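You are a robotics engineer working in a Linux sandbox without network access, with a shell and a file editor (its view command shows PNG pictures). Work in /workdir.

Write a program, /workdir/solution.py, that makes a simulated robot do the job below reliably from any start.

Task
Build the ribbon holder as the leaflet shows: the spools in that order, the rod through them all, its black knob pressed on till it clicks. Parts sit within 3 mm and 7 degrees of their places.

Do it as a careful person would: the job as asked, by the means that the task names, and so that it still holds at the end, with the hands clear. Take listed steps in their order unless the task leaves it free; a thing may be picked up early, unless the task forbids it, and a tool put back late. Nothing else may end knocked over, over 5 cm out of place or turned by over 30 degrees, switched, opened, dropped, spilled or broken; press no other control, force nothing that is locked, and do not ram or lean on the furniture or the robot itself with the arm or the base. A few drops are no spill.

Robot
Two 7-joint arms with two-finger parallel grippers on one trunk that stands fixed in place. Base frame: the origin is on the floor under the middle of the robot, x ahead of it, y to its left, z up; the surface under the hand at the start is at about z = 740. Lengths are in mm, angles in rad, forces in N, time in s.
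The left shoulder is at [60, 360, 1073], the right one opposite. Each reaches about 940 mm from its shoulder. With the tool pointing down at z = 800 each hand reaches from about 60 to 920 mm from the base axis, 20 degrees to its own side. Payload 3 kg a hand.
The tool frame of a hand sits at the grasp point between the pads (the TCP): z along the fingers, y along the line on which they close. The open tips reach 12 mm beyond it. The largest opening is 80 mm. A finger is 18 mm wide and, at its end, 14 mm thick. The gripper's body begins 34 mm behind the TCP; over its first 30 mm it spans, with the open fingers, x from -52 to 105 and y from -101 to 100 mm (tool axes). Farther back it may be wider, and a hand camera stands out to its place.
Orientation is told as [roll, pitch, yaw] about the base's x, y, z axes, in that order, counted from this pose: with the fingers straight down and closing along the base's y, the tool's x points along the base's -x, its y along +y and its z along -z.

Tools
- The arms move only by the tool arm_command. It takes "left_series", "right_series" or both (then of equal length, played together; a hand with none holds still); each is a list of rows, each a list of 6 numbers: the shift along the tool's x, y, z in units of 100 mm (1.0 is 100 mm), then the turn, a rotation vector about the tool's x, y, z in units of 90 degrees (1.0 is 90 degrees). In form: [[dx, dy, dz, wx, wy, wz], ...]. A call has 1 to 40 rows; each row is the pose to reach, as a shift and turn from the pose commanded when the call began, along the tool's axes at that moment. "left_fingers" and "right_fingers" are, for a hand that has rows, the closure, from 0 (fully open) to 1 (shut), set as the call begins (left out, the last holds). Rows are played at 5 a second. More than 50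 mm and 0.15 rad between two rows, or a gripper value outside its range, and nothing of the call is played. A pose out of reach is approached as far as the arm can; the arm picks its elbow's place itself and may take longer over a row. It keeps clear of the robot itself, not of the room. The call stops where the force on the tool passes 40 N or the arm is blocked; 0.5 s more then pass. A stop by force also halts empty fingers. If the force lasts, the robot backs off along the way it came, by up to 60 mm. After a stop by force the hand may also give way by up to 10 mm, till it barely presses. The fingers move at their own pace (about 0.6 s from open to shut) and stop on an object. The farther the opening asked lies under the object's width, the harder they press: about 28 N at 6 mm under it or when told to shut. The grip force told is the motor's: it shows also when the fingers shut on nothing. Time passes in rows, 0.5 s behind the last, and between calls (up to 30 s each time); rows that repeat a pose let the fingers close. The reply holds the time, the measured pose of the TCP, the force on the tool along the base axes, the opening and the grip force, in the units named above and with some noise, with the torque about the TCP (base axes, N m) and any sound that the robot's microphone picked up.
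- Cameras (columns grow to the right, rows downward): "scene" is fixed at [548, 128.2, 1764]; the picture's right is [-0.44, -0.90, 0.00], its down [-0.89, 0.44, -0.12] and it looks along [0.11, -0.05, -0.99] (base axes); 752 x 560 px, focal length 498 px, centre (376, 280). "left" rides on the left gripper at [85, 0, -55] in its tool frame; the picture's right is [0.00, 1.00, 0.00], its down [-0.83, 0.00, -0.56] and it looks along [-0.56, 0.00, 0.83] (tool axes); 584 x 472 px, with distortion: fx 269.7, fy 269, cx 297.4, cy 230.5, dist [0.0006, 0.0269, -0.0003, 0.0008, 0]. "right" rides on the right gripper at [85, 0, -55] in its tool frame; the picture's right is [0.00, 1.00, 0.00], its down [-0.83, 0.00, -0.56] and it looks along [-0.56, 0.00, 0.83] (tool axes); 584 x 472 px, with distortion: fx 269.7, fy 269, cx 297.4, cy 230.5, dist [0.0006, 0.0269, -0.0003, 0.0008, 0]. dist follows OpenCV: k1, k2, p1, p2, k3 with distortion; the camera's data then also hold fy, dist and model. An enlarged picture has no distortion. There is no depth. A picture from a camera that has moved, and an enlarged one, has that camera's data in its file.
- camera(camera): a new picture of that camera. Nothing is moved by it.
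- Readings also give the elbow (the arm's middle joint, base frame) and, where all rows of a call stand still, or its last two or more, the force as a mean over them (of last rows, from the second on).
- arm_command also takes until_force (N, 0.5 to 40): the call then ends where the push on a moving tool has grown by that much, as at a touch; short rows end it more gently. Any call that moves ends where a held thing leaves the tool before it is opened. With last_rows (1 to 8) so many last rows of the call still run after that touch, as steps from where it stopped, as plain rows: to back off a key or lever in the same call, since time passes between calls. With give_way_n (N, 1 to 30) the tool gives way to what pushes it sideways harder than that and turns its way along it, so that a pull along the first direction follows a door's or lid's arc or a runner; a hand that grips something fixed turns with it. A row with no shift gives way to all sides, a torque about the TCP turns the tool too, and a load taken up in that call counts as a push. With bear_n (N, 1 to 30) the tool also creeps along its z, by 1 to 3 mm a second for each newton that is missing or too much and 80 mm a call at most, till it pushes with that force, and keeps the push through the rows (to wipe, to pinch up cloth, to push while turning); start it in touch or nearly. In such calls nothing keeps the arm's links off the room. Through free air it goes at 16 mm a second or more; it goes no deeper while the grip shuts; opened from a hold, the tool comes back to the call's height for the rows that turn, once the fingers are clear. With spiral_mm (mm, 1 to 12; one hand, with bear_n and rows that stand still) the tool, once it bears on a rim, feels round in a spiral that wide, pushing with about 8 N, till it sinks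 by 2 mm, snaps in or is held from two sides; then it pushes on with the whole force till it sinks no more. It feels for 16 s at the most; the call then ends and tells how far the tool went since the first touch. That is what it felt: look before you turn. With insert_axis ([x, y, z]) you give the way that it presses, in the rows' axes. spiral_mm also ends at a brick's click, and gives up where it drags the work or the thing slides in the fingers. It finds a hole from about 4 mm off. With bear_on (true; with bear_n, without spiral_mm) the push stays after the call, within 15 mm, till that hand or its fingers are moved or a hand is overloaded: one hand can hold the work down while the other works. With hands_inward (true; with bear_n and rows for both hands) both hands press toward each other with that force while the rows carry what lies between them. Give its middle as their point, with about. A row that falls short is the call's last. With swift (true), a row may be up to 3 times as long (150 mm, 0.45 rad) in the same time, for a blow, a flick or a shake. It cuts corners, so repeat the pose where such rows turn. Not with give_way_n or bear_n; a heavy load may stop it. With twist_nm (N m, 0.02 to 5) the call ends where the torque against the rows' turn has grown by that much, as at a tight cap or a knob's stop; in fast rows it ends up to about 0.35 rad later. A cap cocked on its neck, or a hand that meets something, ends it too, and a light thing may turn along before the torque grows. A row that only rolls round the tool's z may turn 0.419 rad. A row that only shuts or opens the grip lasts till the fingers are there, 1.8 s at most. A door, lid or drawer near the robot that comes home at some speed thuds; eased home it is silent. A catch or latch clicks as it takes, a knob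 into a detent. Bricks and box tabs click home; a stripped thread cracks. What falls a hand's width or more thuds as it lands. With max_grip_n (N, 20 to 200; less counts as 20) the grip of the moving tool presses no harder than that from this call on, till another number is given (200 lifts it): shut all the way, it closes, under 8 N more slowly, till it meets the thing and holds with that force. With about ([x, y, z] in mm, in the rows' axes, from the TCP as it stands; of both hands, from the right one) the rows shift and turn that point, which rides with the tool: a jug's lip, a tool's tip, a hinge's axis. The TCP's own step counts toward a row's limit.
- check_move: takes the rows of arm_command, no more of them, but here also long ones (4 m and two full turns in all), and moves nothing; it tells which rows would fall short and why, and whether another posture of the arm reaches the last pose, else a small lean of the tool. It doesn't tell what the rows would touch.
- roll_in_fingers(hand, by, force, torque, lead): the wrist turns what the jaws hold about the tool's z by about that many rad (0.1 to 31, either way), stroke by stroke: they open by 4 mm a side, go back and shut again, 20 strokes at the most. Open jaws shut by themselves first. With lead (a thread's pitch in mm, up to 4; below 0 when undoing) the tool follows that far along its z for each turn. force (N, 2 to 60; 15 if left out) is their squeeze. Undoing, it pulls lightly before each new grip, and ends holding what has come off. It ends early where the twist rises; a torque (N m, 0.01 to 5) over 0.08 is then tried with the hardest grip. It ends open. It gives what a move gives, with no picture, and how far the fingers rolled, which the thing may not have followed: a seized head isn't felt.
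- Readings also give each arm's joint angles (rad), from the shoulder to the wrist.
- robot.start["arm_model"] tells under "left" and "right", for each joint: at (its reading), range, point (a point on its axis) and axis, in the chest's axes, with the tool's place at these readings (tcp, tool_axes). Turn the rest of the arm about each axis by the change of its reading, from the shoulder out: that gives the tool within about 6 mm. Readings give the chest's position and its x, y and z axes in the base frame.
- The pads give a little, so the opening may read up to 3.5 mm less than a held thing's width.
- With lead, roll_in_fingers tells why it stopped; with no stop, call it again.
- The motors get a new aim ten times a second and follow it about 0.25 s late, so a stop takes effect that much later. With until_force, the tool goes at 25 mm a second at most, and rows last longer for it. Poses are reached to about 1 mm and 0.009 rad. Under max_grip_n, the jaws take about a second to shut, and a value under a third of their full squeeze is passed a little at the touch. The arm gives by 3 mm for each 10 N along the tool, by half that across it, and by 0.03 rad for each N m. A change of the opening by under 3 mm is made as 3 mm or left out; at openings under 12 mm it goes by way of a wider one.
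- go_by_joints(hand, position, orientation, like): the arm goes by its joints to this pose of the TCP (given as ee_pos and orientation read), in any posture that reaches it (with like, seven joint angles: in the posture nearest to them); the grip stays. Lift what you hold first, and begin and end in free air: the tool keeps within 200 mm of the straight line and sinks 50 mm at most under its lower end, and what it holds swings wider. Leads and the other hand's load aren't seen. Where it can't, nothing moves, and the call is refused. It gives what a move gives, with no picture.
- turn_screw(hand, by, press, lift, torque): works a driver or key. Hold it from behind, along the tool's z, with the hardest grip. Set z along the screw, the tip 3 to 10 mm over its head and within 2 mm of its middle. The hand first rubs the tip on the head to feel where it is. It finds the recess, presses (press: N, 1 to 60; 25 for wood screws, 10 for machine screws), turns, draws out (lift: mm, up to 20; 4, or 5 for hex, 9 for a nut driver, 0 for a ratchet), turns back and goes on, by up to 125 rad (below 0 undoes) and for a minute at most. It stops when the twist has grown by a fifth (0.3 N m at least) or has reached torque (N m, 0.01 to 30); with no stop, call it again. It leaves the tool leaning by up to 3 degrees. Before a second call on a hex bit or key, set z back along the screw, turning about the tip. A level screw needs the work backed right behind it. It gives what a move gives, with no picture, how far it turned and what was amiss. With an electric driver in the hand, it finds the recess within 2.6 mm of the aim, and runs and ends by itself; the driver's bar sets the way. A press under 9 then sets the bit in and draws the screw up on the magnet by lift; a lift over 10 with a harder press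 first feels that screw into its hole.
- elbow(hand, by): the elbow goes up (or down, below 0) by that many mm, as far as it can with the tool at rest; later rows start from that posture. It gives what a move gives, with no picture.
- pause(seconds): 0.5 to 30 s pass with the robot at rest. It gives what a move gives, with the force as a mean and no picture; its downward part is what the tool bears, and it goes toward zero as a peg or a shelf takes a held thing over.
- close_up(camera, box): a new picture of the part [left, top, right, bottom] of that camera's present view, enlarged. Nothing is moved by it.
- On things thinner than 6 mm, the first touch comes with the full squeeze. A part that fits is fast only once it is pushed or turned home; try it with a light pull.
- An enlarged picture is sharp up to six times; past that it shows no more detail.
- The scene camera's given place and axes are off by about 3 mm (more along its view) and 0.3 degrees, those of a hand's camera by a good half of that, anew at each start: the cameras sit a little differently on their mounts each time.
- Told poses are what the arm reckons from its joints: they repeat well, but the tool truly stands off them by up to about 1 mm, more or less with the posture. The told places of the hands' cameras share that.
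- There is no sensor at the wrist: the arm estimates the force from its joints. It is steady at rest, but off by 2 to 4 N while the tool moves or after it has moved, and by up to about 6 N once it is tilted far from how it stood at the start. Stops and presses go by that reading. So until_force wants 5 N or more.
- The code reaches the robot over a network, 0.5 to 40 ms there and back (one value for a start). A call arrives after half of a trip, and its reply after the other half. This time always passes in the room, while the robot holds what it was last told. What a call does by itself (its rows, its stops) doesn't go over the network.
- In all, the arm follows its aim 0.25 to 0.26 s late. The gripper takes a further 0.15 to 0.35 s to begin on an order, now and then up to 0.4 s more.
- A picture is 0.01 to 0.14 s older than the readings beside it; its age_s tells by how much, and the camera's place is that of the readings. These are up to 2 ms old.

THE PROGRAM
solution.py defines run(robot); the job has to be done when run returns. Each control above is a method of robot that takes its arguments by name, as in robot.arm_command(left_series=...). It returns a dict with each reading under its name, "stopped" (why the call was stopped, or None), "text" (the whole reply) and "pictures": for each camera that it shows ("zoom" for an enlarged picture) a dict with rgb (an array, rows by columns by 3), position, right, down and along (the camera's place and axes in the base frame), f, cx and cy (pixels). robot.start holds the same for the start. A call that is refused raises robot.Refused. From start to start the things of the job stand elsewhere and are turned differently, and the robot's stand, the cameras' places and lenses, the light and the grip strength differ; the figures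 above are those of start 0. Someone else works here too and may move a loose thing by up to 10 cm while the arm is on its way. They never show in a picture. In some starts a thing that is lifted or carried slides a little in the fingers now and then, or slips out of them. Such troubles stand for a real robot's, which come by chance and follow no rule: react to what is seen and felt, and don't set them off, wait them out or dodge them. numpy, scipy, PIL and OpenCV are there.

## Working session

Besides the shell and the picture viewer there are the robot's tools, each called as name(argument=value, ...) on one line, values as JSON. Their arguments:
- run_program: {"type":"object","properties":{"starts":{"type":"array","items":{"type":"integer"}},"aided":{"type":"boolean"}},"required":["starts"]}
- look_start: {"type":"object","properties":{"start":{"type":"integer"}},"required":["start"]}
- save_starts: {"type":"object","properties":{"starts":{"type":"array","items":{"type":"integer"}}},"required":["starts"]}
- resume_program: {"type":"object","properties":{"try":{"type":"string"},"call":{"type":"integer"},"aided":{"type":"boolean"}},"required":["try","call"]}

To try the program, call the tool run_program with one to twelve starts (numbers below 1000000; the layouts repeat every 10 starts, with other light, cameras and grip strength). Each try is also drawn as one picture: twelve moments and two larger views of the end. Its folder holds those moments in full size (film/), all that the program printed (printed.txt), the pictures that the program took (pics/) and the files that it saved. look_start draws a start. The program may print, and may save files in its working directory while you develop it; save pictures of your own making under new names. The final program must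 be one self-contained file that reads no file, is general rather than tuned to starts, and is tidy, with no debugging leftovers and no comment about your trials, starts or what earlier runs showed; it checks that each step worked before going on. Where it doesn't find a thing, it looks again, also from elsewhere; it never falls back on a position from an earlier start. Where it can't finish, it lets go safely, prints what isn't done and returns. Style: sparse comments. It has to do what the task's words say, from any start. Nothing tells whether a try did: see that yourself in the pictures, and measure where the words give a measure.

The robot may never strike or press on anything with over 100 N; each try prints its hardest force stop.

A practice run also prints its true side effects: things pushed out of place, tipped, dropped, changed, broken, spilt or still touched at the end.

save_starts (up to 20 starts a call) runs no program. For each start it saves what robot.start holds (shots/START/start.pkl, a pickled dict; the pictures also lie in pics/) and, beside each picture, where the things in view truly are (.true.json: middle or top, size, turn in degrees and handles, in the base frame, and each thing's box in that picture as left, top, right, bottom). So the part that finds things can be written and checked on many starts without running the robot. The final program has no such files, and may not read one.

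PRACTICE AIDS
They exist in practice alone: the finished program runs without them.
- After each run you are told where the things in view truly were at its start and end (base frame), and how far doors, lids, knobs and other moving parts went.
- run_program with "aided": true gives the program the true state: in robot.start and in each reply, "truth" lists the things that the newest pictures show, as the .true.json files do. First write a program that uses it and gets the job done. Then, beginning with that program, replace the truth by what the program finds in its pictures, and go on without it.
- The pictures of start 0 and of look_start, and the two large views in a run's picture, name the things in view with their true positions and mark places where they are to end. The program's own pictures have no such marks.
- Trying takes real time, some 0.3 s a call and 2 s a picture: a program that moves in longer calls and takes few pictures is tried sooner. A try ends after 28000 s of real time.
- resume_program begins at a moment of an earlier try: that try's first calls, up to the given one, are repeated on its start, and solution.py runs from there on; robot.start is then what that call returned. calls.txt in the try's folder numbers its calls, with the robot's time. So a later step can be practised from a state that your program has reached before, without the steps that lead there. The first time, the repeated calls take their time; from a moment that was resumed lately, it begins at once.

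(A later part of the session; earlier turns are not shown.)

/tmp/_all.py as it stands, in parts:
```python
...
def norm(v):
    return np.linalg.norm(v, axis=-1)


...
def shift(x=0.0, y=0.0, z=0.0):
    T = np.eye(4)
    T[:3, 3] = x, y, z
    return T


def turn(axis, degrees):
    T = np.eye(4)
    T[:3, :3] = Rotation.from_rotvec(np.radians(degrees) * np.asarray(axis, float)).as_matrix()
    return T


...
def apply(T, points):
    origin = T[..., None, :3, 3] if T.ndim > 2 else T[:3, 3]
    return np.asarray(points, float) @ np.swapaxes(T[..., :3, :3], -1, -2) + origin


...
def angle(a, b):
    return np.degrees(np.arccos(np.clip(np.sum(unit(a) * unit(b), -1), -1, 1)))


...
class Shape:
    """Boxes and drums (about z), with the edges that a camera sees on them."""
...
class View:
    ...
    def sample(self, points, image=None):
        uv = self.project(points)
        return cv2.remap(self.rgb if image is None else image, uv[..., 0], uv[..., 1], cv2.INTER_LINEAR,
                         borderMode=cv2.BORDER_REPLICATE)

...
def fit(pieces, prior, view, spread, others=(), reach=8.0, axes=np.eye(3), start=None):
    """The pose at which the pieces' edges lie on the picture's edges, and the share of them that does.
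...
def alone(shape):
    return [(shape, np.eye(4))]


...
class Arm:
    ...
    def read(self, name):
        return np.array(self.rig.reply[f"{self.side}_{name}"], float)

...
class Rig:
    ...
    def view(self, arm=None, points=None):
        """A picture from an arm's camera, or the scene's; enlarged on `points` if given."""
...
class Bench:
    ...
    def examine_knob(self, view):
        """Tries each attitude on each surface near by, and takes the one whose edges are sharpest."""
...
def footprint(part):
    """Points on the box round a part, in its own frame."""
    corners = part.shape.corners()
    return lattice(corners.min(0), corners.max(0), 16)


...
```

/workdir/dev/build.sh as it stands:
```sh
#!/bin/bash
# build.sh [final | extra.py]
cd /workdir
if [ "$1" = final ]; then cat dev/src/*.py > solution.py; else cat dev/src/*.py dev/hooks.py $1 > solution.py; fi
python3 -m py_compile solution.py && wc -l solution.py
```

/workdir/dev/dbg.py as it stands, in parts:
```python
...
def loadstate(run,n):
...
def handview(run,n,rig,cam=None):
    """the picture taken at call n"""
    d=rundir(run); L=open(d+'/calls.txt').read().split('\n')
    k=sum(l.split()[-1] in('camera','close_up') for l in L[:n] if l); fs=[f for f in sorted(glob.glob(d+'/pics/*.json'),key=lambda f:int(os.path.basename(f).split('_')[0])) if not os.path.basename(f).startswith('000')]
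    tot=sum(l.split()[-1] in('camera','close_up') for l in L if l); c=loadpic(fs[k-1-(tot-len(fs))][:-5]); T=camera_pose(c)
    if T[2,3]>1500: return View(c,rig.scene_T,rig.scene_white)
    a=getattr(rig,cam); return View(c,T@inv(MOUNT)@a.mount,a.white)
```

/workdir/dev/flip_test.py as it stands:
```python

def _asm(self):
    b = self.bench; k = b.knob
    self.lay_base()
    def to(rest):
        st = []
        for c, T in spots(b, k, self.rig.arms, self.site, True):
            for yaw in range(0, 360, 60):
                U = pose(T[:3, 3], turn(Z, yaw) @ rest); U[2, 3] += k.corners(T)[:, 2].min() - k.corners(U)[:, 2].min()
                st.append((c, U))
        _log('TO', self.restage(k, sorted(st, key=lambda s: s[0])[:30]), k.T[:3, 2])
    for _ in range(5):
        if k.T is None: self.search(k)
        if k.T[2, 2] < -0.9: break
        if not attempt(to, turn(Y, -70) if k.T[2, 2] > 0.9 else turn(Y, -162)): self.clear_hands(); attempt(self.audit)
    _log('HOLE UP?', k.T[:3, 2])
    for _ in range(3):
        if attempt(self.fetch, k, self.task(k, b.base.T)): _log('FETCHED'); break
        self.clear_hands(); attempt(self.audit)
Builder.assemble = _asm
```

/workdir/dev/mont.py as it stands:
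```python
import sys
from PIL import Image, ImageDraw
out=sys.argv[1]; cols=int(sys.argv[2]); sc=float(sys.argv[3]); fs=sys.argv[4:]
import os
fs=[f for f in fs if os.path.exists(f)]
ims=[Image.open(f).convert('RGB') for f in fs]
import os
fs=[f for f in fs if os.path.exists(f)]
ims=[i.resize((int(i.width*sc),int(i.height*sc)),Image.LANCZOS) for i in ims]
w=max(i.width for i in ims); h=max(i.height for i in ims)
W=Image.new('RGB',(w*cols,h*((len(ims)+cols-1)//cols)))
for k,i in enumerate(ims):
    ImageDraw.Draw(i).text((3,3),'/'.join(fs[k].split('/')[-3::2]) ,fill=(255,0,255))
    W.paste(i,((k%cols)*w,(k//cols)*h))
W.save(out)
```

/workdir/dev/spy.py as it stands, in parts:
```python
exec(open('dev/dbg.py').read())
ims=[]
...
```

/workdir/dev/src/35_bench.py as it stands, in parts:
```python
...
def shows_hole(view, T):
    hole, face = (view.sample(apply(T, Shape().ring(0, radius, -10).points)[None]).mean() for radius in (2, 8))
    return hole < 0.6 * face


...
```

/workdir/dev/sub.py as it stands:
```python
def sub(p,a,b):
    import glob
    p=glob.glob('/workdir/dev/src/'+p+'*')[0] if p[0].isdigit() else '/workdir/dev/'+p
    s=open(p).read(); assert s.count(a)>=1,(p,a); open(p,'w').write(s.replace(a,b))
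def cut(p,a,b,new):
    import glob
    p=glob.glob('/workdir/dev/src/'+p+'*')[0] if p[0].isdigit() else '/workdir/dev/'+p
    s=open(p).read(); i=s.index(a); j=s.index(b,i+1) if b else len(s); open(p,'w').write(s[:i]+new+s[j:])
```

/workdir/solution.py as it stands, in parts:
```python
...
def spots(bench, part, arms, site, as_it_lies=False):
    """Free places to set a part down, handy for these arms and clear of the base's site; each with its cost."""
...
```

```bash
cd /workdir; for s in 263 265 266; do echo == $s; sed -n '/look base/,$p' runs/050_start$s/log.txt | grep -v "noreach\|feel\|elbow" | tail -24 | cut -c1-170; done; echo == 261; grep -v "noreach\|feel\|elbow" runs/050_start261/log.txt | sed -n 22,110p | cut -c1-170
```

```text
== 263
 68   grip 0.97 [658.3  80.5 781.4] moved [-2.4 -0.4 -0.2] [ 0.1  0.3 -0.1]
 73   look base 0.94 [662.9  80.6 750.3] moved [2.6 0.5 0.3] [ 0.  -0.3  0.1]
 73  restage knob 30
 82   look knob 0.83 [ 644.5 -290.7  761. ] moved [-0.9  0.9  1.5] [-0.  0.  0.]
 86   picked knob right c1.7 [ 646.1 -289.8  768.5] y30.3 t40.0 -> [786.8  38.4 758. ] y60.1 t-30.0 w20.8
 89   grip 0.81 [790.7  43.4 784. ] moved [-0.3 -0.5 -1.3] [ 1.2 -0.7  0. ]
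 95   look knob 0.91 [789.3  43.4 751. ] moved [-1.2 -0.4 -2.6] [17.5 -9.9  1.6]
 95  TO True [-0.5 -0.9  0. ]
 95  restage knob 30
 95  TO False [-0.5 -0.9  0. ]
 95  restage knob 30
 95  TO False [-0.5 -0.9  0. ]
 95  restage knob 30
 95  TO False [-0.5 -0.9  0. ]
 95  restage knob 30
 95  TO False [-0.5 -0.9  0. ]
 95  HOLE UP? [-0.5 -0.9  0. ]
103  look knob 0.85 [790.8  44.2 751. ] moved [1.5 0.8 0. ] [ 0.  -0.  -1.3]
107  picked knob left c4.7 [789.6  44.9 756. ] y150.6 t12.1 -> [648.3 180.1 781. ] y10.7 t42.1 w20.1
107  FETCHED
107  == clear_hands  wall 318
108   STOP stopped in row 1 (left hand): the held thing left the tool; the commanded pose is now the 
109   TROUBLE the knob slipped out of the fingers
113  END wall 333
== 265
 53   look base 0.96 [632.5 -19.4 750. ] moved [ 1.7  1.  -0.1] [-0.1  0.1  0.1]
 53  restage knob 30
 62   look knob 0.95 [ 645.3 -195.9  758. ] moved [ 0.1  0.2 -1.1] [-0.  0.  0.]
 66   picked knob right c1.2 [ 646.4 -194.7  765.2] y45.0 t43.9 -> [748.9 -73.4 757.8] y60.1 t-26.1 w21.3
 69   grip 0.84 [752.7 -66.8 786.4] moved [0.7 1.5 2.9] [ 0.1 -0.   0.1]
 75   look knob 0.96 [752.2 -73.6 751. ] moved [ 0.2 -5.9 -5.9] [17.5 -9.5  0.4]
 75  TO True [-0.5 -0.9  0. ]
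 75  restage knob 30
 75  TO False [-0.5 -0.9  0. ]
 75  restage knob 30
 75  TO False [-0.5 -0.9  0. ]
 75  restage knob 30
 75  TO False [-0.5 -0.9  0. ]
 75  restage knob 30
 75  TO False [-0.5 -0.9  0. ]
 75  HOLE UP? [-0.5 -0.9  0. ]
 83  look knob 0.92 [752.  -73.9 751. ] moved [-0.2 -0.3  0. ] [ 0.  -0.  -0.5]
 87  picked knob left c5.2 [750.9 -73.3 756.2] y149.9 t23.0 -> [635.1  81.2 781.4] y-0.0 t38.0 w19.5
 87  FETCHED
 87  == clear_hands  wall 263
 89   put_away left
 93    grip 0.88 [751.3 -74.7 780.6] moved [-0.1 -0.1 -0.1] [ 0. -0. -0.]
 99    look knob 0.92 [750.7 -73.5 751. ] moved [-1.2  0.9  0.2] [ 0.2 -0.1 -0. ]
103  END wall 305
== 266
 46   picked knob right c2.7 [ 660.4 -202.4  756. ] y-0.0 t-28.0 -> [ 682.4 -224.2  758. ] y-60.3 t42.0 w20.9
 49   grip 0.93 [ 679.9 -220.4  784.1] moved [-0.2  0.4  0. ] [ 1.   0.6 -0. ]
 55   look knob 0.92 [ 681.4 -222.9  751. ] moved [ 1.3 -2.8 -2. ] [-89.6 152.7 -31.4]
 55  TO True [ 0.5 -0.9  0. ]
 55  restage knob 30
 61   look knob 0.94 [ 681.7 -223.8  751. ] moved [ 0.3 -0.9 -0. ] [ 0.   0.  -0.5]
 65   picked knob right c4.3 [ 680.7 -222.   761.5] y120.5 t50.0 -> [ 675.3 -228.1  756.8] y60.0 t-22.0 w20.9
 68   grip 0.91 [ 680.3 -219.   782.2] moved [0.1 0.3 0.4] [ 0.8 -0.5 -0. ]
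 74   look knob 0.96 [ 677.4 -224.9  750. ] moved [-2.8 -5.2 -1.4] [ 18.7  11.1 118.8]
 74  TO True [ 0.  0. -1.]
 74  HOLE UP? [ 0.  0. -1.]
 74  restage knob 30
 81   look knob 0.94 [ 678.9 -225.2  750. ] moved [ 1.5 -0.2  0. ] [-0.  0. -0.]
 85   picked knob left c2.9 [ 677.7 -223.1  760.1] y-60.3 t-27.9 -> [650.3 293.5 758.2] y60.2 t42.1 w20.9
 88   grip 0.92 [643.6 285.6 782.7] moved [-0.2 -0.3  0.1] [-0.5  0.3  0. ]
 94   look knob 0.93 [648.8 290.8 751. ] moved [ 2.2  4.7 -1. ] [ -87.5 -154.1  -31.2]
 99  look knob 0.86 [648.9 290.9 751. ] moved [0.1 0.1 0. ] [-0.   0.  -0.1]
103  picked knob left c3.4 [648.6 290.4 757. ] y60.9 t34.0 -> [664.6  24.  784.3] y-70.3 t34.0 w20.9
103  FETCHED
103  == clear_hands  wall 314
105   put_away left
109    grip 0.92 [648.8 291.3 781.1] moved [ 0.   0.1 -0.1] [-0.1  0.1  0. ]
115    look knob 0.88 [648.6 290.  751. ] moved [-0.1 -0.4  0.4] [ 0.1 -0.1  0.9]
118  END wall 342
== 261
 37     look panel 0.90 [719.3 -81.8 745.5] moved [-1.5 -0.2  0.8] [ 0.2 -0.  -0.1]
 41   look base 0.95 [ 795.8 -159.4  750.4] moved [-1.4 -0.3  0.4] [-0.6 -0.4 -0.1]
 45   picked base right c0.0 [ 795.5 -159.3  764.3] y168.0 t0.0 -> [ 629.7 -110.   764.9] y-179.8 t-0.1 w34.8
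 48   grip 0.84 [ 629.3 -109.9  782.3] moved [0.3 0.1 0.2] [0.  0.1 0.2]
 53   look base 0.96 [ 629.8 -110.6  750.5] moved [-0.3 -0.1 -0.1] [-0.1  0.  -0.2]
 53  restage knob 30
 58   look knob 0.95 [ 633.6 -277.   750. ] moved [-1.   0.1 -0. ] [-0.  0.  0.]
 62   picked knob right c2.2 [ 632.9 -279.5  757.3] y74.9 t-24.0 -> [ 739.  -232.8  758.7] y119.9 t46.0 w21.1
 65   grip 0.91 [ 743.7 -238.9  784.9] moved [ 0.3 -0.6  0.1] [ 0.4  0.2 -0. ]
 71   look knob 0.96 [ 738.8 -233.7  751. ] moved [-3.   3.7 -2.6] [-86.4 154.3  31.1]
 71  TO True [-0.5  0.9  0. ]
 71  restage knob 30
 77   look knob 0.95 [ 738.8 -233.   751. ] moved [-0.   0.7  0. ] [-0.  -0.   1.3]
 81   picked knob right c5.0 [ 739.8 -234.9  755.7] y-60.3 t50.2 -> [ 740.1 -243.3  755.1] y59.9 t-21.8 w21.1
 84   grip 0.89 [ 741.9 -239.4  781.2] moved [-0.1 -0.2 -0.3] [ 0.1 -0.1 -0. ]
 90   look knob 0.96 [ 740.7 -242.7  750. ] moved [-1.4 -2.6 -1.4] [ 18.8  10.8 118.9]
 90  TO True [ 0.  0. -1.]
 90  HOLE UP? [ 0.  0. -1.]
 90  restage knob 30
 95   look knob 0.94 [ 740.4 -242.3  750. ] moved [-0.3  0.4  0. ] [180.  -0.   0.]
 95   TROUBLE in pick there is no way to take the knob
 95  restage knob 30
 95  bring_out knob 
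 95   restage knob 7
100    look knob 0.94 [ 740.8 -242.9  750. ] moved [ 0.4 -0.7 -0. ] [-180.    0.   -0.]
100    TROUBLE in pick there is no way to take the knob
100  restage knob 30
105   look knob 0.94 [ 740.5 -242.3  750. ] moved [-0.3  0.6  0. ] [180.  -0.   0.]
105   TROUBLE in pick there is no way to take the knob
105  restage knob 30
105  bring_out knob 
105   restage knob 7
110    look knob 0.93 [ 740.7 -243.   750. ] moved [ 0.2 -0.7 -0. ] [-180.   -0.   -0.]
110    TROUBLE in pick there is no way to take the knob
110  restage knob 30
115   look knob 0.93 [ 740.4 -242.4  750. ] moved [-0.3  0.6  0. ] [180.   0.   0.]
115   TROUBLE in pick there is no way to take the knob
115  restage knob 30
115  bring_out knob 
115   restage knob 7
120    look knob 0.94 [ 740.6 -242.8  750. ] moved [ 0.3 -0.4 -0. ] [-180.   -0.   -0.]
120    TROUBLE in pick there is no way to take the knob
120  restage knob 30
125   look knob 0.94 [ 740.2 -242.1  750. ] moved [-0.5  0.7  0. ] [180.   0.   0.]
125   TROUBLE in pick there is no way to take the knob
125  restage knob 30
125  bring_out knob 
125   restage knob 7
130    look knob 0.95 [ 740.6 -242.8  750. ] moved [ 0.4 -0.7 -0. ] [-180.   -0.   -0.]
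130    TROUBLE in pick there is no way to take the knob
130  TROUBLE in pick there is no way to take the knob
130  restage knob 30
135   look knob 0.94 [ 740.1 -242.2  750. ] moved [-0.6  0.7  0. ] [180.   0.   0.]
135   TROUBLE in pick there is no way to take the knob
135  restage knob 30
135  bring_out knob 
135   restage knob 7
140    look knob 0.92 [ 740.4 -242.6  750. ] moved [ 0.4 -0.5 -0. ] [-180.   -0.   -0.]
140    TROUBLE in pick there is no way to take the knob
140  restage knob 30
145   look knob 0.92 [ 740.  -242.1  750. ] moved [-0.4  0.6  0. ] [180.   0.   0.]
145   TROUBLE in pick there is no way to take the knob
145  restage knob 30
145  bring_out knob 
145   restage knob 7
150    look knob 0.93 [ 740.7 -242.8  750. ] moved [ 0.7 -0.7 -0. ] [-180.   -0.   -0.]
150    TROUBLE in pick there is no way to take the knob
150  restage knob 30
155   look knob 0.92 [ 740.2 -242.   750. ] moved [-0.5  0.8  0. ] [180.  -0.   0.]
155   TROUBLE in pick there is no way to take the knob
155  restage knob 30
155  bring_out knob 
155   restage knob 7
160    look knob 0.93 [ 740.8 -242.9  750. ] moved [ 0.6 -0.9 -0. ] [-180.    0.   -0.]
160    TROUBLE in pick there is no way to take the knob
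160  restage knob 30
165   look knob 0.93 [ 740.1 -242.1  750. ] moved [-0.7  0.8  0. ] [180.  -0.   0.]
165   TROUBLE in pick there is no way to take the knob
165  restage knob 30
165  bring_out knob 
165   restage knob 7
170    look knob 0.94 [ 740.9 -242.8  750. ] moved [ 0.8 -0.7 -0. ] [-180.   -0.   -0.]
170    TROUBLE in pick there is no way to take the knob
170  TROUBLE in pick there is no way to take the knob
170  TROUBLE the knob cannot be taken
170  == clear_hands  wall 1213
175  base 0.94 [ 631.4 -109.7  749.8] moved [ 1.6  0.9 -1.2] [ 0.  -0.  -0.1]
176  restage knob 30
181   look knob 0.93 [ 740.2 -242.1  750. ] moved [-0.7  0.7  0. ] [180.   0.   0.]
```

```bash
cd /workdir; d=runs/050_start261; python3 dev/mont.py /tmp/a.png 3 0.9 $d/f058.jpg $d/f090.jpg $d/f095.jpg $d/f100.jpg runs/050_start266/f074.jpg runs/050_start266/f081.jpg
```

```text
(no output)
```

View /tmp/a.png

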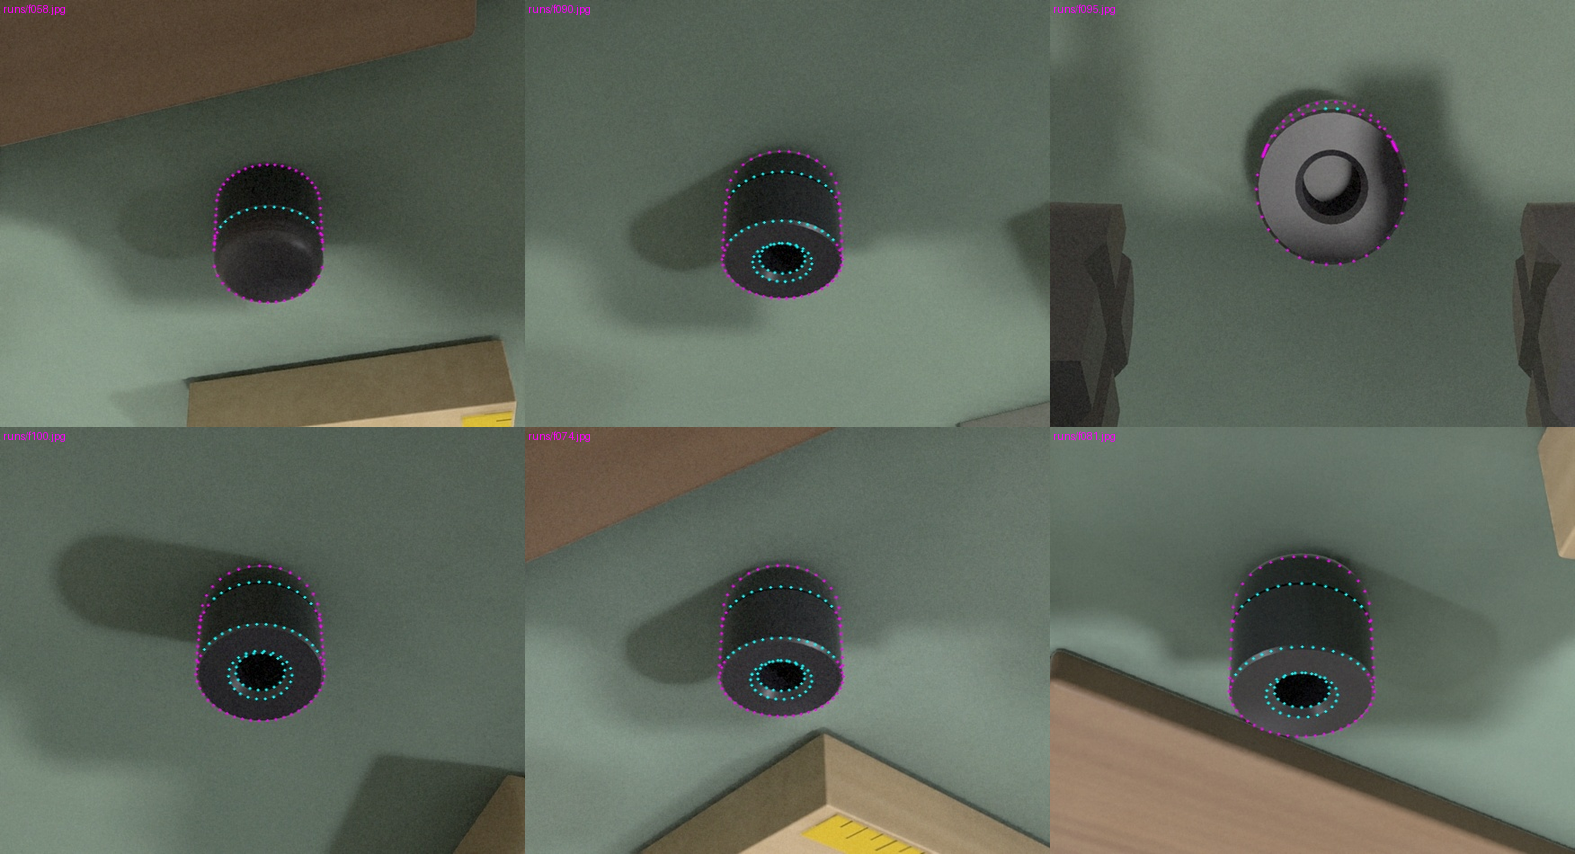

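```bash
cd /workdir; cat > /tmp/t2.py <<'E'
exec(open('dev/dbg.py').read())
import warnings, re; warnings.simplefilter('ignore')
from multiprocessing import Pool
jobs=[]
for d in sorted(glob.glob('runs/04[5-9]_*')+glob.glob('runs/050_*')):
    run=d[5:8].lstrip('0')+'_'+d.split('start')[1]
    for l in open(d+'/log.txt'):
        m=re.match(r'\s*(\d+)\s+look knob (\S+) \[(.*?)\]',l)
        if m:
            p=np.array(m[3].split(),float)
            if int(m[1])<130 or '050' not in d:
              if abs(p[2]-751)>.01 and abs(p[2]-759)>.01: jobs.append((run,d,int(m[1]),p))
print(len(jobs))
def f(j):
    run,d,n,p=j
    try:
        st=sorted(glob.glob(d+'/st*.pkl'))[0]
        B,b,rig=loadstate(run,int(st[-7:-4]))
        best=None
        for cam in ('left','right'):
            v=handview(run,n,rig,cam)
            T=shift(*p)@turn(X,180)
            for reach in (3,2): T,sh=fit(alone(b.knob.shape),T,v,(8,8,.02,.02,.02,15),[],reach)
            e=norm(T[:3,3]-p)
            if best is None or e<best[0]: best=(e,T,v,sh)
        e,T,v,sh=best
        ring=lambda r: v.sample(apply(T,turn(Z,np.arange(0,360,10))[:,:3,0]*r-10*Z)[None])[0].mean(-1) if False else v.sample(apply(T,np.array([(r*np.cos(a),r*np.sin(a),-10) for a in np.arange(36)*np.pi/18]))[None])[0].mean(-1)
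        R={r:ring(r) for r in (2,3.3,4.8,6.6,8)}
        return run,n,round(e,1),round(angle(v.eye-p,Z)),[round(float(x),2) for x in (R[2].mean()/R[8].mean(),np.median(R[3.3]/R[6.6]),np.median(R[4.8]/R[6.6]),R[3.3].mean()/R[6.6].mean(),R[4.8].mean()/R[6.6].mean())]
    except Exception as ex: return run,n,repr(ex)
with Pool(6) as P: res=P.map(f,jobs)
ok=[r for r in res if len(r)==5]
print(len(ok),[r for r in res if len(r)!=5][:3])
for r in sorted(ok,key=lambda r:min(r[4][3:5]))[:45]: print(r)
print(sorted(r[4][0] for r in ok)[:45])
E
time python3 /tmp/t2.py
```

```text
152
152 []
('49_261', 356, np.float64(0.5), 20, [0.06, 0.1, 0.8, 0.13, 0.97])
('50_261', 100, np.float64(1.7), 38, [0.09, 0.12, 1.13, 0.13, 1.21])
('50_261', 120, np.float64(1.4), 38, [0.09, 0.13, 1.12, 0.14, 1.17])
('49_261', 370, np.float64(1.5), 15, [0.14, 0.14, 0.94, 0.15, 0.91])
('49_261', 438, np.float64(1.0), 18, [0.09, 0.11, 0.67, 0.15, 0.65])
('50_261', 110, np.float64(1.7), 38, [0.08, 0.14, 1.18, 0.15, 1.24])
('49_261', 426, np.float64(1.2), 49, [0.11, 0.1, 0.39, 0.25, 0.44])
('49_261', 383, np.float64(1.2), 7, [0.36, 0.05, 0.26, 0.33, 0.27])
('50_266', 81, np.float64(0.5), 49, [0.07, 0.1, 0.81, 0.31, 0.72])
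('49_261', 393, np.float64(0.4), 8, [0.74, 0.19, 0.46, 0.32, 0.41])
('50_261', 95, np.float64(1.8), 9, [0.88, 0.16, 0.36, 0.52, 0.33])
('50_261', 105, np.float64(1.9), 9, [0.8, 0.15, 0.35, 0.49, 0.33])
('50_261', 115, np.float64(1.7), 9, [0.81, 0.15, 0.34, 0.5, 0.33])
('50_261', 125, np.float64(2.0), 9, [0.79, 0.18, 0.36, 0.49, 0.34])
('50_261', 58, np.float64(1.4), 48, [0.38, 0.77, 0.82, 0.43, 0.53])
('45_217', 70, np.float64(2.1), 52, [0.38, 0.8, 0.93, 0.44, 0.67])
('46_225', 289, np.float64(2.8), 30, [0.41, 0.57, 0.7, 0.45, 0.56])
('47_243', 290, np.float64(1.1), 37, [0.41, 0.82, 0.89, 0.49, 0.52])
('50_261', 90, np.float64(1.1), 46, [0.12, 0.26, 0.99, 0.49, 0.94])
('50_266', 74, np.float64(1.4), 47, [0.19, 0.26, 0.95, 0.5, 0.98])
('48_251', 304, np.float64(0.6), 46, [0.5, 0.83, 0.87, 0.58, 0.6])
('49_259', 328, np.float64(2.5), 50, [0.54, 0.86, 0.89, 0.61, 0.68])
('49_261', 314, np.float64(0.8), 43, [0.53, 0.9, 0.89, 0.61, 0.67])
('46_222', 315, np.float64(2.6), 38, [0.57, 0.89, 0.92, 0.62, 0.64])
('49_261', 335, np.float64(0.3), 49, [0.55, 0.8, 0.87, 0.65, 0.68])
('46_221', 339, np.float64(1.3), 43, [0.57, 0.82, 0.86, 0.67, 0.69])
('47_241', 339, np.float64(1.4), 54, [0.61, 0.91, 0.94, 0.68, 0.72])
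('48_247', 59, np.float64(2.3), 37, [0.61, 0.94, 0.97, 0.68, 0.68])
('47_242', 393, np.float64(1.1), 50, [0.58, 0.84, 0.86, 0.69, 0.71])
('49_258', 393, np.float64(1.3), 36, [0.65, 0.92, 0.94, 0.7, 0.71])
('45_214', 287, np.float64(1.4), 50, [0.6, 0.88, 0.93, 0.71, 0.8])
('47_240', 361, np.float64(1.3), 50, [0.61, 0.82, 0.87, 0.71, 0.74])
('45_217', 83, np.float64(2.2), 52, [0.66, 0.92, 0.89, 0.72, 0.78])
('47_234', 269, np.float64(2.3), 51, [0.66, 0.93, 0.96, 0.73, 0.76])
('48_251', 317, np.float64(0.3), 45, [0.45, 0.85, 0.88, 0.73, 0.75])
('46_227', 47, np.float64(1.6), 48, [0.74, 0.85, 0.98, 0.75, 0.96])
('47_240', 59, np.float64(0.1), 11, [0.65, 0.81, 0.83, 0.75, 0.8])
('46_221', 352, np.float64(0.6), 44, [0.53, 0.84, 0.91, 0.76, 0.79])
('45_211', 290, np.float64(2.0), 44, [0.72, 1.04, 1.01, 0.78, 0.77])
('49_264', 57, np.float64(2.0), 11, [0.68, 0.82, 0.89, 0.77, 0.84])
('46_220', 64, np.float64(2.0), 13, [0.69, 0.79, 0.86, 0.78, 0.86])
('48_253', 85, np.float64(3.4), 31, [0.72, 0.88, 0.93, 0.78, 0.81])
('45_216', 411, np.float64(0.7), 52, [0.78, 1.02, 1.0, 0.8, 0.79])
('46_224', 71, np.float64(1.8), 46, [0.8, 0.94, 1.0, 0.79, 0.98])
('46_224', 84, np.float64(2.2), 47, [0.77, 0.94, 0.99, 0.79, 0.93])
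[0.06, 0.07, 0.08, 0.09, 0.09, 0.09, 0.11, 0.12, 0.14, 0.19, 0.36, 0.38, 0.38, 0.41, 0.41, 0.45, 0.5, 0.53, 0.53, 0.54, 0.55, 0.57, 0.57, 0.58, 0.6, 0.61, 0.61, 0.61, 0.65, 0.65, 0.65, 0.65, 0.65, 0.66, 0.66, 0.67, 0.68, 0.68, 0.68, 0.69, 0.69, 0.69, 0.7, 0.7, 0.71]
real	0m6.952s
user	0m12.416s
sys	0m0.680s
```

```bash
cd /workdir; cat > /tmp/e.py <<'E'
exec(open('dev/sub.py').read())
sub('35','''    hole, face = (view.sample(apply(T, Shape().ring(0, radius, -10).points)[None]).mean() for radius in (2, 8))
    return hole < 0.6 * face
''','''    """Whether the knob's end is dark just inside the hole's rim; the hole's floor may shine."""
    ring = Shape().ring(0, 6.6, -10).points
    hole, face = (view.sample(apply(T, ring * (share, share, 1))[None]).mean(-1) for share in (0.5, 1))
    return np.median(hole - 0.42 * face) < 0
''')
E
python3 /tmp/e.py; cat > /tmp/t3.py <<'E'
exec(open('/tmp/t2.py').read().split('def f(j)')[0])
def f(j):
    run,d,n,p=j
    st=sorted(glob.glob(d+'/st*.pkl'))
    st=[s for s in st if int(s[-7:-4])<=n][-1]
    B,b,rig=loadstate(run,int(st[-7:-4]))
    res=[]
    for cam in ('left','right'):
        v=handview(run,n,rig,cam)
        b.knob.T=shift(*p)
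        for q in b.parts:
            if q is not b.knob and q.T is not None and norm(apply(q.T,footprint(q))-p).min()<25: q.T=None
        T,sh=b.examine_knob(v); res.append((round(float(norm(T[:3,3]-p)),1),round(float(T[2,2])),round(float(sh),2)))
    return run,n,sorted(res)
with Pool(6) as P: res=P.map(f,jobs)
for r in res:
    if any(x[1]!=1 for x in r[2]): print(r)
E
time python3 /tmp/t3.py; nproc
```

```text
152
('46_224', 58, [(37.1, 0, 0.85), (37.6, 0, 0.8)])
('46_225', 314, [(1.6, 1, 0.9), (2.5, 0, 0.85)])
('48_251', 324, [(0.4, 1, 0.85), (3.6, 0, 0.66)])
('48_252', 320, [(1.4, 1, 0.88), (2.7, 0, 0.79)])
('48_252', 329, [(0.7, 1, 0.91), (8.2, 0, 0.73)])
('49_259', 328, [(0.7, 1, 0.89), (6.1, 0, 0.73)])
('49_261', 356, [(0.5, -1, 0.91), (1.7, -1, 0.93)])
('49_261', 370, [(1.5, -1, 0.85), (3.5, -1, 0.86)])
('49_261', 383, [(1.2, -1, 0.89), (3.1, -1, 0.84)])
('49_261', 393, [(0.4, -1, 0.91), (1.9, -1, 0.92)])
('49_261', 426, [(1.2, -1, 0.93), (2.3, -1, 0.91)])
('49_261', 438, [(1.0, -1, 0.84), (3.2, -1, 0.83)])
('49_266', 281, [(1.0, 1, 0.93), (8.6, 0, 0.75)])
('50_261', 90, [(1.1, -1, 0.95), (2.1, -1, 0.95)])
('50_261', 95, [(1.8, -1, 0.92), (2.0, -1, 0.92)])
('50_261', 100, [(1.7, -1, 0.95), (2.0, -1, 0.94)])
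('50_261', 105, [(1.9, -1, 0.93), (2.1, -1, 0.93)])
('50_261', 110, [(1.7, -1, 0.93), (1.8, -1, 0.92)])
('50_261', 115, [(1.7, -1, 0.93), (1.8, -1, 0.93)])
('50_261', 120, [(1.4, -1, 0.93), (1.8, -1, 0.92)])
('50_261', 125, [(2.0, -1, 0.89), (2.3, -1, 0.89)])
('50_266', 74, [(1.4, -1, 0.96), (4.8, -1, 0.9)])
('50_266', 81, [(0.5, -1, 0.94), (3.9, -1, 0.7)])
2
real	3m16.419s
user	6m17.649s
sys	0m4.214s
```

```bash
cd /workdir; sed -i 's/^Builder.assemble = _asm/Builder.assemble = _asm; LIMIT = 1200/' dev/flip_test.py; dev/build.sh dev/flip_test.py
```

```text
2460 solution.py
```

run_program(starts=[261,260,262,264])

```text
start 261: the program ran to its end; ended at 204 s after 135 calls; force stops 0; side effects: none; picture: runs/051_start261/film.png
truly, at the start (base frame, mm): ribbon holder base middle [796.0, -159.0, 751.0], turned -102.0 degrees; satin ribbon spool middle [795.0, 48.0, 771.0], turned 38.0 degrees; satin ribbon spool middle [705.0, 131.0, 771.0], turned 38.0 degrees; satin ribbon spool middle [795.0, 158.0, 771.0], turned 38.0 degrees; satin ribbon spool middle [705.0, 75.0, 771.0], turned 38.0 degrees; satin ribbon spool middle [795.0, 103.0, 771.0], turned 38.0 degrees; end panel middle [935.0, -267.0, 746.0], turned -121.0 degrees; end panel middle [637.0, -177.0, 746.0], turned 7.0 degrees; spool rod middle [730.0, -497.0, 764.0], turned -91.0 degrees; top rail middle [704.0, -383.0, 754.0], turned -151.0 degrees; rod knob middle [633.0, -278.0, 750.0], turned -91.0 degrees; reel board middle [750.0, 103.0, 747.0], turned -90.0 degrees; holder parts board middle [730.0, -421.0, 752.0], turned -91.0 degrees
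truly, at the end (base frame, mm): ribbon holder base middle [630.0, -110.0, 751.0], turned -90.0 degrees; satin ribbon spool middle [795.0, 48.0, 771.0], turned 38.0 degrees; satin ribbon spool middle [705.0, 131.0, 771.0], turned 38.0 degrees; satin ribbon spool middle [795.0, 158.0, 771.0], turned 38.0 degrees; satin ribbon spool middle [705.0, 75.0, 771.0], turned 38.0 degrees; satin ribbon spool middle [795.0, 103.0, 771.0], turned 38.0 degrees; end panel middle [935.0, -267.0, 746.0], turned -121.0 degrees; end panel middle [720.0, -82.0, 746.0], turned 90.0 degrees; spool rod middle [730.0, -497.0, 764.0], turned -91.0 degrees; top rail middle [704.0, -383.0, 754.0], turned -151.0 degrees; rod knob middle [617.0, 221.0, 751.0], turned -179.0 degrees; holder parts board middle [730.0, -421.0, 752.0], turned -91.0 degrees
Not in place: first panel, second panel, red spool, yellow spool, green spool, blue spool, pink spool, rod, knob, top rail

start 260: the program ran to its end; ended at 120 s after 81 calls; force stops 0; side effects: none; picture: runs/051_start260/film.png
truly, at the start (base frame, mm): ribbon holder base middle [733.0, 63.0, 751.0], turned 51.0 degrees; satin ribbon spool middle [795.0, 248.0, 771.0], turned 38.0 degrees; satin ribbon spool middle [705.0, 331.0, 771.0], turned 38.0 degrees; satin ribbon spool middle [795.0, 358.0, 771.0], turned 38.0 degrees; satin ribbon spool middle [705.0, 275.0, 771.0], turned 38.0 degrees; satin ribbon spool middle [795.0, 303.0, 771.0], turned 38.0 degrees; end panel middle [600.0, 256.0, 746.0], turned 88.0 degrees; end panel middle [727.0, -127.0, 754.0], turned 3.0 degrees; spool rod middle [751.0, -270.0, 764.0], turned -90.0 degrees; top rail middle [723.0, -200.0, 754.0], turned 0.0 degrees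; rod knob middle [897.0, 101.0, 750.0], turned -15.0 degrees; holder parts board middle [750.0, -195.0, 752.0], turned -90.0 degrees; reel board middle [750.0, 303.0, 747.0], turned -90.0 degrees; yellow t-shirt middle [772.0, -473.0, 762.0], its own corners (two of the hem, then the upper outer ends) [[721.0, -480.0, 745.0], [740.0, -471.0, 742.0], [810.0, -530.0, 741.0], [688.0, -395.0, 741.0]], the middle of its top edge [820.0, -429.0, 742.0], 22% lying open
truly, at the end (base frame, mm): ribbon holder base middle [661.0, 60.0, 751.0], turned -80.0 degrees; satin ribbon spool middle [795.0, 248.0, 771.0], turned 38.0 degrees; satin ribbon spool middle [705.0, 331.0, 771.0], turned 38.0 degrees; satin ribbon spool middle [795.0, 358.0, 771.0], turned 38.0 degrees; satin ribbon spool middle [705.0, 275.0, 771.0], turned 38.0 degrees; satin ribbon spool middle [795.0, 303.0, 771.0], turned 38.0 degrees; end panel middle [600.0, 256.0, 746.0], turned 88.0 degrees; end panel middle [727.0, -127.0, 754.0], turned 3.0 degrees; spool rod middle [751.0, -270.0, 764.0], turned -90.0 degrees; top rail middle [723.0, -200.0, 754.0], turned 0.0 degrees; rod knob middle [769.0, 84.0, 751.0], turned 31.0 degrees
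Not in place: first panel, second panel, red spool, yellow spool, green spool, blue spool, pink spool, rod, knob, top rail

start 262: the program ran to its end; ended at 177 s after 114 calls; force stops 0; side effects: none; picture: runs/051_start262/film.png
truly, at the start (base frame, mm): ribbon holder base middle [756.0, -77.0, 751.0], turned -113.0 degrees; satin ribbon spool middle [795.0, 98.0, 771.0], turned 38.0 degrees; satin ribbon spool middle [705.0, 181.0, 771.0], turned 38.0 degrees; satin ribbon spool middle [795.0, 208.0, 771.0], turned 38.0 degrees; satin ribbon spool middle [705.0, 125.0, 771.0], turned 38.0 degrees; satin ribbon spool middle [795.0, 153.0, 771.0], turned 38.0 degrees; end panel middle [866.0, -282.0, 754.0], turned 13.0 degrees; end panel middle [612.0, -178.0, 746.0], turned -94.0 degrees; spool rod middle [757.0, -457.0, 764.0], turned -87.0 degrees; top rail middle [726.0, -388.0, 754.0], turned 3.0 degrees; rod knob middle [636.0, -331.0, 758.0], turned -115.0 degrees; holder parts board middle [753.0, -382.0, 752.0], turned -87.0 degrees; reel board middle [750.0, 153.0, 747.0], turned -90.0 degrees
truly, at the end (base frame, mm): ribbon holder base middle [691.0, -69.0, 751.0], turned -70.0 degrees; satin ribbon spool middle [795.0, 98.0, 771.0], turned 38.0 degrees; satin ribbon spool middle [705.0, 181.0, 771.0], turned 38.0 degrees; satin ribbon spool middle [795.0, 208.0, 771.0], turned 38.0 degrees; satin ribbon spool middle [705.0, 125.0, 771.0], turned 38.0 degrees; satin ribbon spool middle [795.0, 153.0, 771.0], turned 38.0 degrees; end panel middle [866.0, -282.0, 754.0], turned 13.0 degrees; end panel middle [612.0, -178.0, 746.0], turned -94.0 degrees; spool rod middle [757.0, -457.0, 764.0], turned -87.0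 degrees; top rail middle [726.0, -388.0, 754.0], turned 3.0 degrees; rod knob middle [777.0, 5.0, 751.0], turned 120.0 degrees; holder parts board middle [753.0, -382.0, 752.0], turned -87.0 degrees
Not in place: first panel, second panel, red spool, yellow spool, green spool, blue spool, pink spool, rod, knob, top rail

start 264: the program ran to its end; ended at 149 s after 105 calls; force stops 0; side effects: none; picture: runs/051_start264/film.png
truly, at the start (base frame, mm): ribbon holder base middle [769.0, -60.0, 751.0], turned -94.0 degrees; satin ribbon spool middle [790.0, 151.0, 771.0], turned 37.0 degrees; satin ribbon spool middle [702.0, 236.0, 771.0], turned 36.0 degrees; satin ribbon spool middle [793.0, 260.0, 771.0], turned 36.0 degrees; satin ribbon spool middle [700.0, 180.0, 771.0], turned 37.0 degrees; satin ribbon spool middle [791.0, 206.0, 771.0], turned 36.0 degrees; end panel middle [649.0, -174.0, 751.0], turned 75.0 degrees; end panel middle [849.0, -222.0, 754.0], turned 160.0 degrees; spool rod middle [732.0, -380.0, 764.0], turned -87.0 degrees; top rail middle [700.0, -311.0, 754.0], turned 3.0 degrees; rod knob middle [897.0, -98.0, 750.0], turned 33.0 degrees; holder parts board middle [727.0, -305.0, 752.0], turned -87.0 degrees; yellow t-shirt middle [772.0, -573.0, 762.0], its own corners (two of the hem, then the upper outer ends) [[721.0, -580.0, 745.0], [740.0, -571.0, 742.0], [810.0, -630.0, 741.0], [688.0, -495.0, 741.0]], the middle of its top edge [820.0, -529.0, 742.0], 22% lying open; reel board middle [746.0, 207.0, 747.0], turned -91.0 degrees
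truly, at the end (base frame, mm): ribbon holder base middle [619.0, 0.0, 751.0], turned -90.0 degrees; satin ribbon spool middle [790.0, 151.0, 771.0], turned 37.0 degrees; satin ribbon spool middle [702.0, 236.0, 771.0], turned 36.0 degrees; satin ribbon spool middle [793.0, 260.0, 771.0], turned 36.0 degrees; satin ribbon spool middle [700.0, 180.0, 771.0], turned 37.0 degrees; satin ribbon spool middle [791.0, 206.0, 771.0], turned 36.0 degrees; end panel middle [649.0, -174.0, 751.0], turned 75.0 degrees; end panel middle [849.0, -222.0, 754.0], turned 160.0 degrees; spool rod middle [732.0, -380.0, 764.0], turned -87.0 degrees; top rail middle [700.0, -311.0, 754.0], turned 3.0 degrees; rod knob middle [734.0, 39.0, 751.0], turned -31.0 degrees; holder parts board middle [727.0, -305.0, 752.0], turned -87.0 degrees
Not in place: first panel, second panel, red spool, yellow spool, green spool, blue spool, pink spool, rod, knob, top rail
```

```bash
cd /workdir; for s in 261 260 262 264; do echo == $s; sed -n '/look base/,$p' runs/051_start$s/log.txt | grep  "TO \|HOLE\|FETCH\|TROUBLE\|STOP\|CRASH\|picked knob\|look knob" | cut -c1-150 | uniq; done
```

```text
== 261
 58   look knob 0.95 [ 633.9 -278.3  750. ] moved [-0.9 -1.3 -0. ] [-0.  0.  0.]
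 62   picked knob right c2.1 [ 633.3 -280.4  757.1] y74.9 t-23.8 -> [ 739.  -232.9  758.2] y120.2 t46.2 w21.1
 71   look knob 0.96 [ 741.2 -234.7  751. ] moved [-1.4  3.7 -3.1] [-85.5 155.1  30.8]
 71  TO True [-0.5  0.9  0. ]
 77   look knob 0.95 [ 741.3 -234.4  751. ] moved [0.2 0.3 0. ] [-0.  -0.   1.2]
 81   picked knob right c6.1 [ 742.3 -236.2  756. ] y-61.2 t49.9 -> [ 739.9 -243.6  755.2] y60.1 t-22.1 w21.1
 90   look knob 0.94 [ 739.6 -243.2  750. ] moved [-1.6 -2.7 -1.5] [ 18.8  11.3 118.8]
 90  TO True [ 0.  0. -1.]
 90  HOLE UP? [ 0.  0. -1.]
 95   look knob 0.91 [ 739.7 -242.9  750. ] moved [0.1 0.3 0. ] [ 0.  0. -0.]
 99   picked knob right c1.1 [ 738.1 -240.2  756.7] y120.0 t39.9 -> [616.  220.8 757.8] y89.8 t-30.1 w21.1
108   look knob 0.97 [616.7 221.1 751. ] moved [ 0.6 -4.5 -1.2] [  0.3 177.2 -31.1]
116  look knob 0.88 [617.  221.3 751. ] moved [0.3 0.2 0. ] [ 0.  -0.   0.2]
120  picked knob left c1.5 [617.  221.4 756.3] y-89.6 t41.9 -> [630.   -9.9 782.2] y-90.0 t41.7 w21.1
120  FETCHED
132    look knob 0.90 [617.3 222.  751. ] moved [0.3 0.9 0.1] [-0.2 -0.1  0.1]
== 260
 42   look knob 0.93 [897.4 100.8 750. ] moved [-2.3 -1.3 -0. ] [ 0. -0.  0.]
 46   picked knob left c4.6 [893.9 100.8 756.4] y-179.9 t44.3 -> [775.6  90.2 759.3] y-60.0 t-25.7 w20.8
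 56   look knob 0.89 [770.3  84.9 751. ] moved [-8.4 -1.3 -2.6] [  90.8 -151.8  -31.4]
 56  TO True [-0.5  0.8  0. ]
 56  TO False [-0.5  0.8  0. ]
 56  HOLE UP? [-0.5  0.8  0. ]
 62  look knob 0.91 [770.4  85.2 751. ] moved [0.1 0.3 0. ] [ 0.  0. -1.]
 66  picked knob left c2.2 [768.3  88.7 756.9] y121.2 t38.0 -> [641.9 163.3 783.3] y100.3 t38.0 w21.1
 66  FETCHED
 78    look knob 0.89 [769.9  84.1 751. ] moved [-0.6 -1.5  1.2] [0.2 0.1 0.2]
== 262
 42   look knob 0.92 [ 634.6 -331.9  759. ] moved [-1.2 -1.5 -1.8] [-0. -0. -0.]
 46   picked knob right c1.4 [ 635.9 -330.7  766.7] y45.1 t44.1 -> [ 680.6 -232.   758.1] y-180.0 t-25.9 w21.0
 56   look knob 0.91 [ 678.5 -232.5  751. ] moved [ 3.  -0.4 -1.2] [-0.4 20.   1.9]
 56  TO True [1. 0. 0.]
 61   look knob 0.96 [ 678.5 -232.2  751. ] moved [-0.   0.2  0. ] [-0.   0.  -0.7]
 61   TROUBLE in pick there is no way to take the knob
 68  TO False [ 1.  0. -0.]
 68  HOLE UP? [ 1.  0. -0.]
 73   look knob 0.96 [ 676.4 -231.8  751. ] moved [-2.1  0.5 -0. ] [-0.  -0.   0.4]
 77   picked knob right c1.5 [ 676.7 -231.8  755.4] y1.7 t-13.8 -> [776.3   4.2 755.4] y29.8 t-13.8 w21.0
 87   look knob 0.95 [775.5   6.2 751. ] moved [-1.2  2.6  1. ] [-0.2  0.1 -0.8]
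 95  look knob 0.90 [777.1   7.  751. ] moved [1.6 0.8 0. ] [-0.   0.   0.7]
 99  picked knob left c3.6 [776.5   6.7 756. ] y-150.3 t30.0 -> [655.7  24.1 780.7] y-69.8 t30.0 w21.4
 99  FETCHED
111    look knob 0.87 [777.3   5.8 751. ] moved [-0.3 -1.4  0.1] [-0.2  0.3 -0. ]
== 264
 44   look knob 0.94 [895.2 -98.4 750. ] moved [-3.8  0.8 -0. ] [-0. -0.  0.]
 48   picked knob right c5.0 [892.3 -99.2 758.3] y15.0 t-32.1 -> [ 736.6 -102.1  759.4] y119.9 t37.9 w21.1
 57   look knob 0.94 [ 737.  -105.3  751. ] moved [-3.2  2.6 -3.2] [-88.8 153.   31.7]
 57  TO True [-0.5  0.9  0. ]
 63   look knob 0.91 [ 736.  -103.5  751. ] moved [-1.   1.8  0. ] [-0.  -0.   0.6]
 67   picked knob right c5.9 [ 736.8 -104.9  756.2] y-59.2 t49.9 -> [ 737.8 -111.9  754.7] y60.0 t-22.1 w21.1
 77   look knob 0.76 [ 737.6 -112.6  750. ] moved [-2.1 -4.   0.1] [ 19.   11.1 119.1]
 77  TO True [ 0. -0. -1.]
 77  HOLE UP? [ 0. -0. -1.]
 84  look knob 0.91 [ 740.  -110.1  750. ] moved [2.4 2.5 0. ] [ 0.  0. -0.]
 88  picked knob left c4.8 [ 739.2 -106.8  761.9] y-74.9 t-35.9 -> [618.5  88.1 780. ] y-89.5 t54.1 w21.4
 88  FETCHED
101    look knob 0.90 [733.9  40.2 751. ] moved [-5.5 -3.7 -0.9] [ -89.9 -152.3   31.2]
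```

```bash
cd /workdir
cp -r dev/src dev/src_bak_051; dev/build.sh final; awk 'length>120' solution.py; python3 dev/lint.py; grep -n "#" solution.py | cut -c1-150; head -30 solution.py; grep -n "print(\|open(" solution.py
```

```text
2298 solution.py
unused run
undefined set()
13:SPOOL_COLOURS = ("red", "yellow", "green", "blue", "pink")  # the leaflet's order, from the knob's end
14:PITCH, SLOT, AXIS = 29.0, 83.5, 27.0  # from the base's middle: to the next pocket, to a panel, up to the rod
39:# ---------------------------------------------------------------- poses
117:# ---------------------------------------------------------------- shapes
279:# ---------------------------------------------------------------- seeing
281:# log(red / green) and log(blue / green) from white, and log(green) from the table's
485:# ---------------------------------------------------------------- the table from above
491:# how a part can rest, and the headings to try for that
630:# ---------------------------------------------------------------- the robot
872:# ---------------------------------------------------------------- what lies where
876:POCKETS = {TABLE + 15: 11.0, TABLE + 22: 14.0}  # the depth of the spools' pockets in the reel board and the base
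1046:            # the glossy side may mirror the table, so that the dark spot is the top alone
1160:# ---------------------------------------------------------------- planning
1189:        # the lowest places for the middle of a ball as thick as the wrist
1377:# ---------------------------------------------------------------- room on the table
1379:FOLLOWS = 0.75  # the share of the fingertips' turn that a part under them makes
1437:        # with its hole up it has to be laid over; from this slant it settles on its side
1525:# ---------------------------------------------------------------- handling
1528:FAIR = 7.0  # the cost of a grip over which a better place is sought for the part
1841:# ---------------------------------------------------------------- the job
1843:TRIES = 12  # for each step
1875:            # what shows clearly comes first, as it may hide some of the rest
"""Builds the ribbon holder: base, end panels, spools, rod, knob and top rail."""
from contextlib import suppress

import cv2
import numpy as np
from scipy import ndimage, optimize
from scipy.spatial.transform import Rotation

TABLE = 740.0
X, Y, Z = np.eye(3)
DOWN = np.diag([-1.0, 1.0, -1.0])

SPOOL_COLOURS = ("red", "yellow", "green", "blue", "pink")  # the leaflet's order, from the knob's end
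PITCH, SLOT, AXIS = 29.0, 83.5, 27.0  # from the base's middle: to the next pocket, to a panel, up to the rod
BEVEL = 0.1


class Trouble(Exception):
    """A step did not work and may be tried anew."""


class OutOfReach(Trouble):
    """An arm fell short without touching anything."""


class NoGrip(Trouble):
    """A part cannot be taken as it lies."""


def attempt(action, *arguments):
34:        print(f"{type(why).__name__}: {why}")
1067:                if norm(apply(other.T, footprint(other)) - part.middle()).min() < 70:
1122:def footprint(part):
1399:    outline = footprint(bench.base)
1426:    P = apply(inv(poses) @ part.T, footprint(part))
1455:                if room[cells(apply(T, footprint(part)))].min() > 8:
1542:            points.append(apply(inv(grip.grasp), footprint(grip.part)))
1560:            print(why)
2293:        print("Not in place: " + ", ".join(undone) if undone else "The ribbon holder is built.")
```

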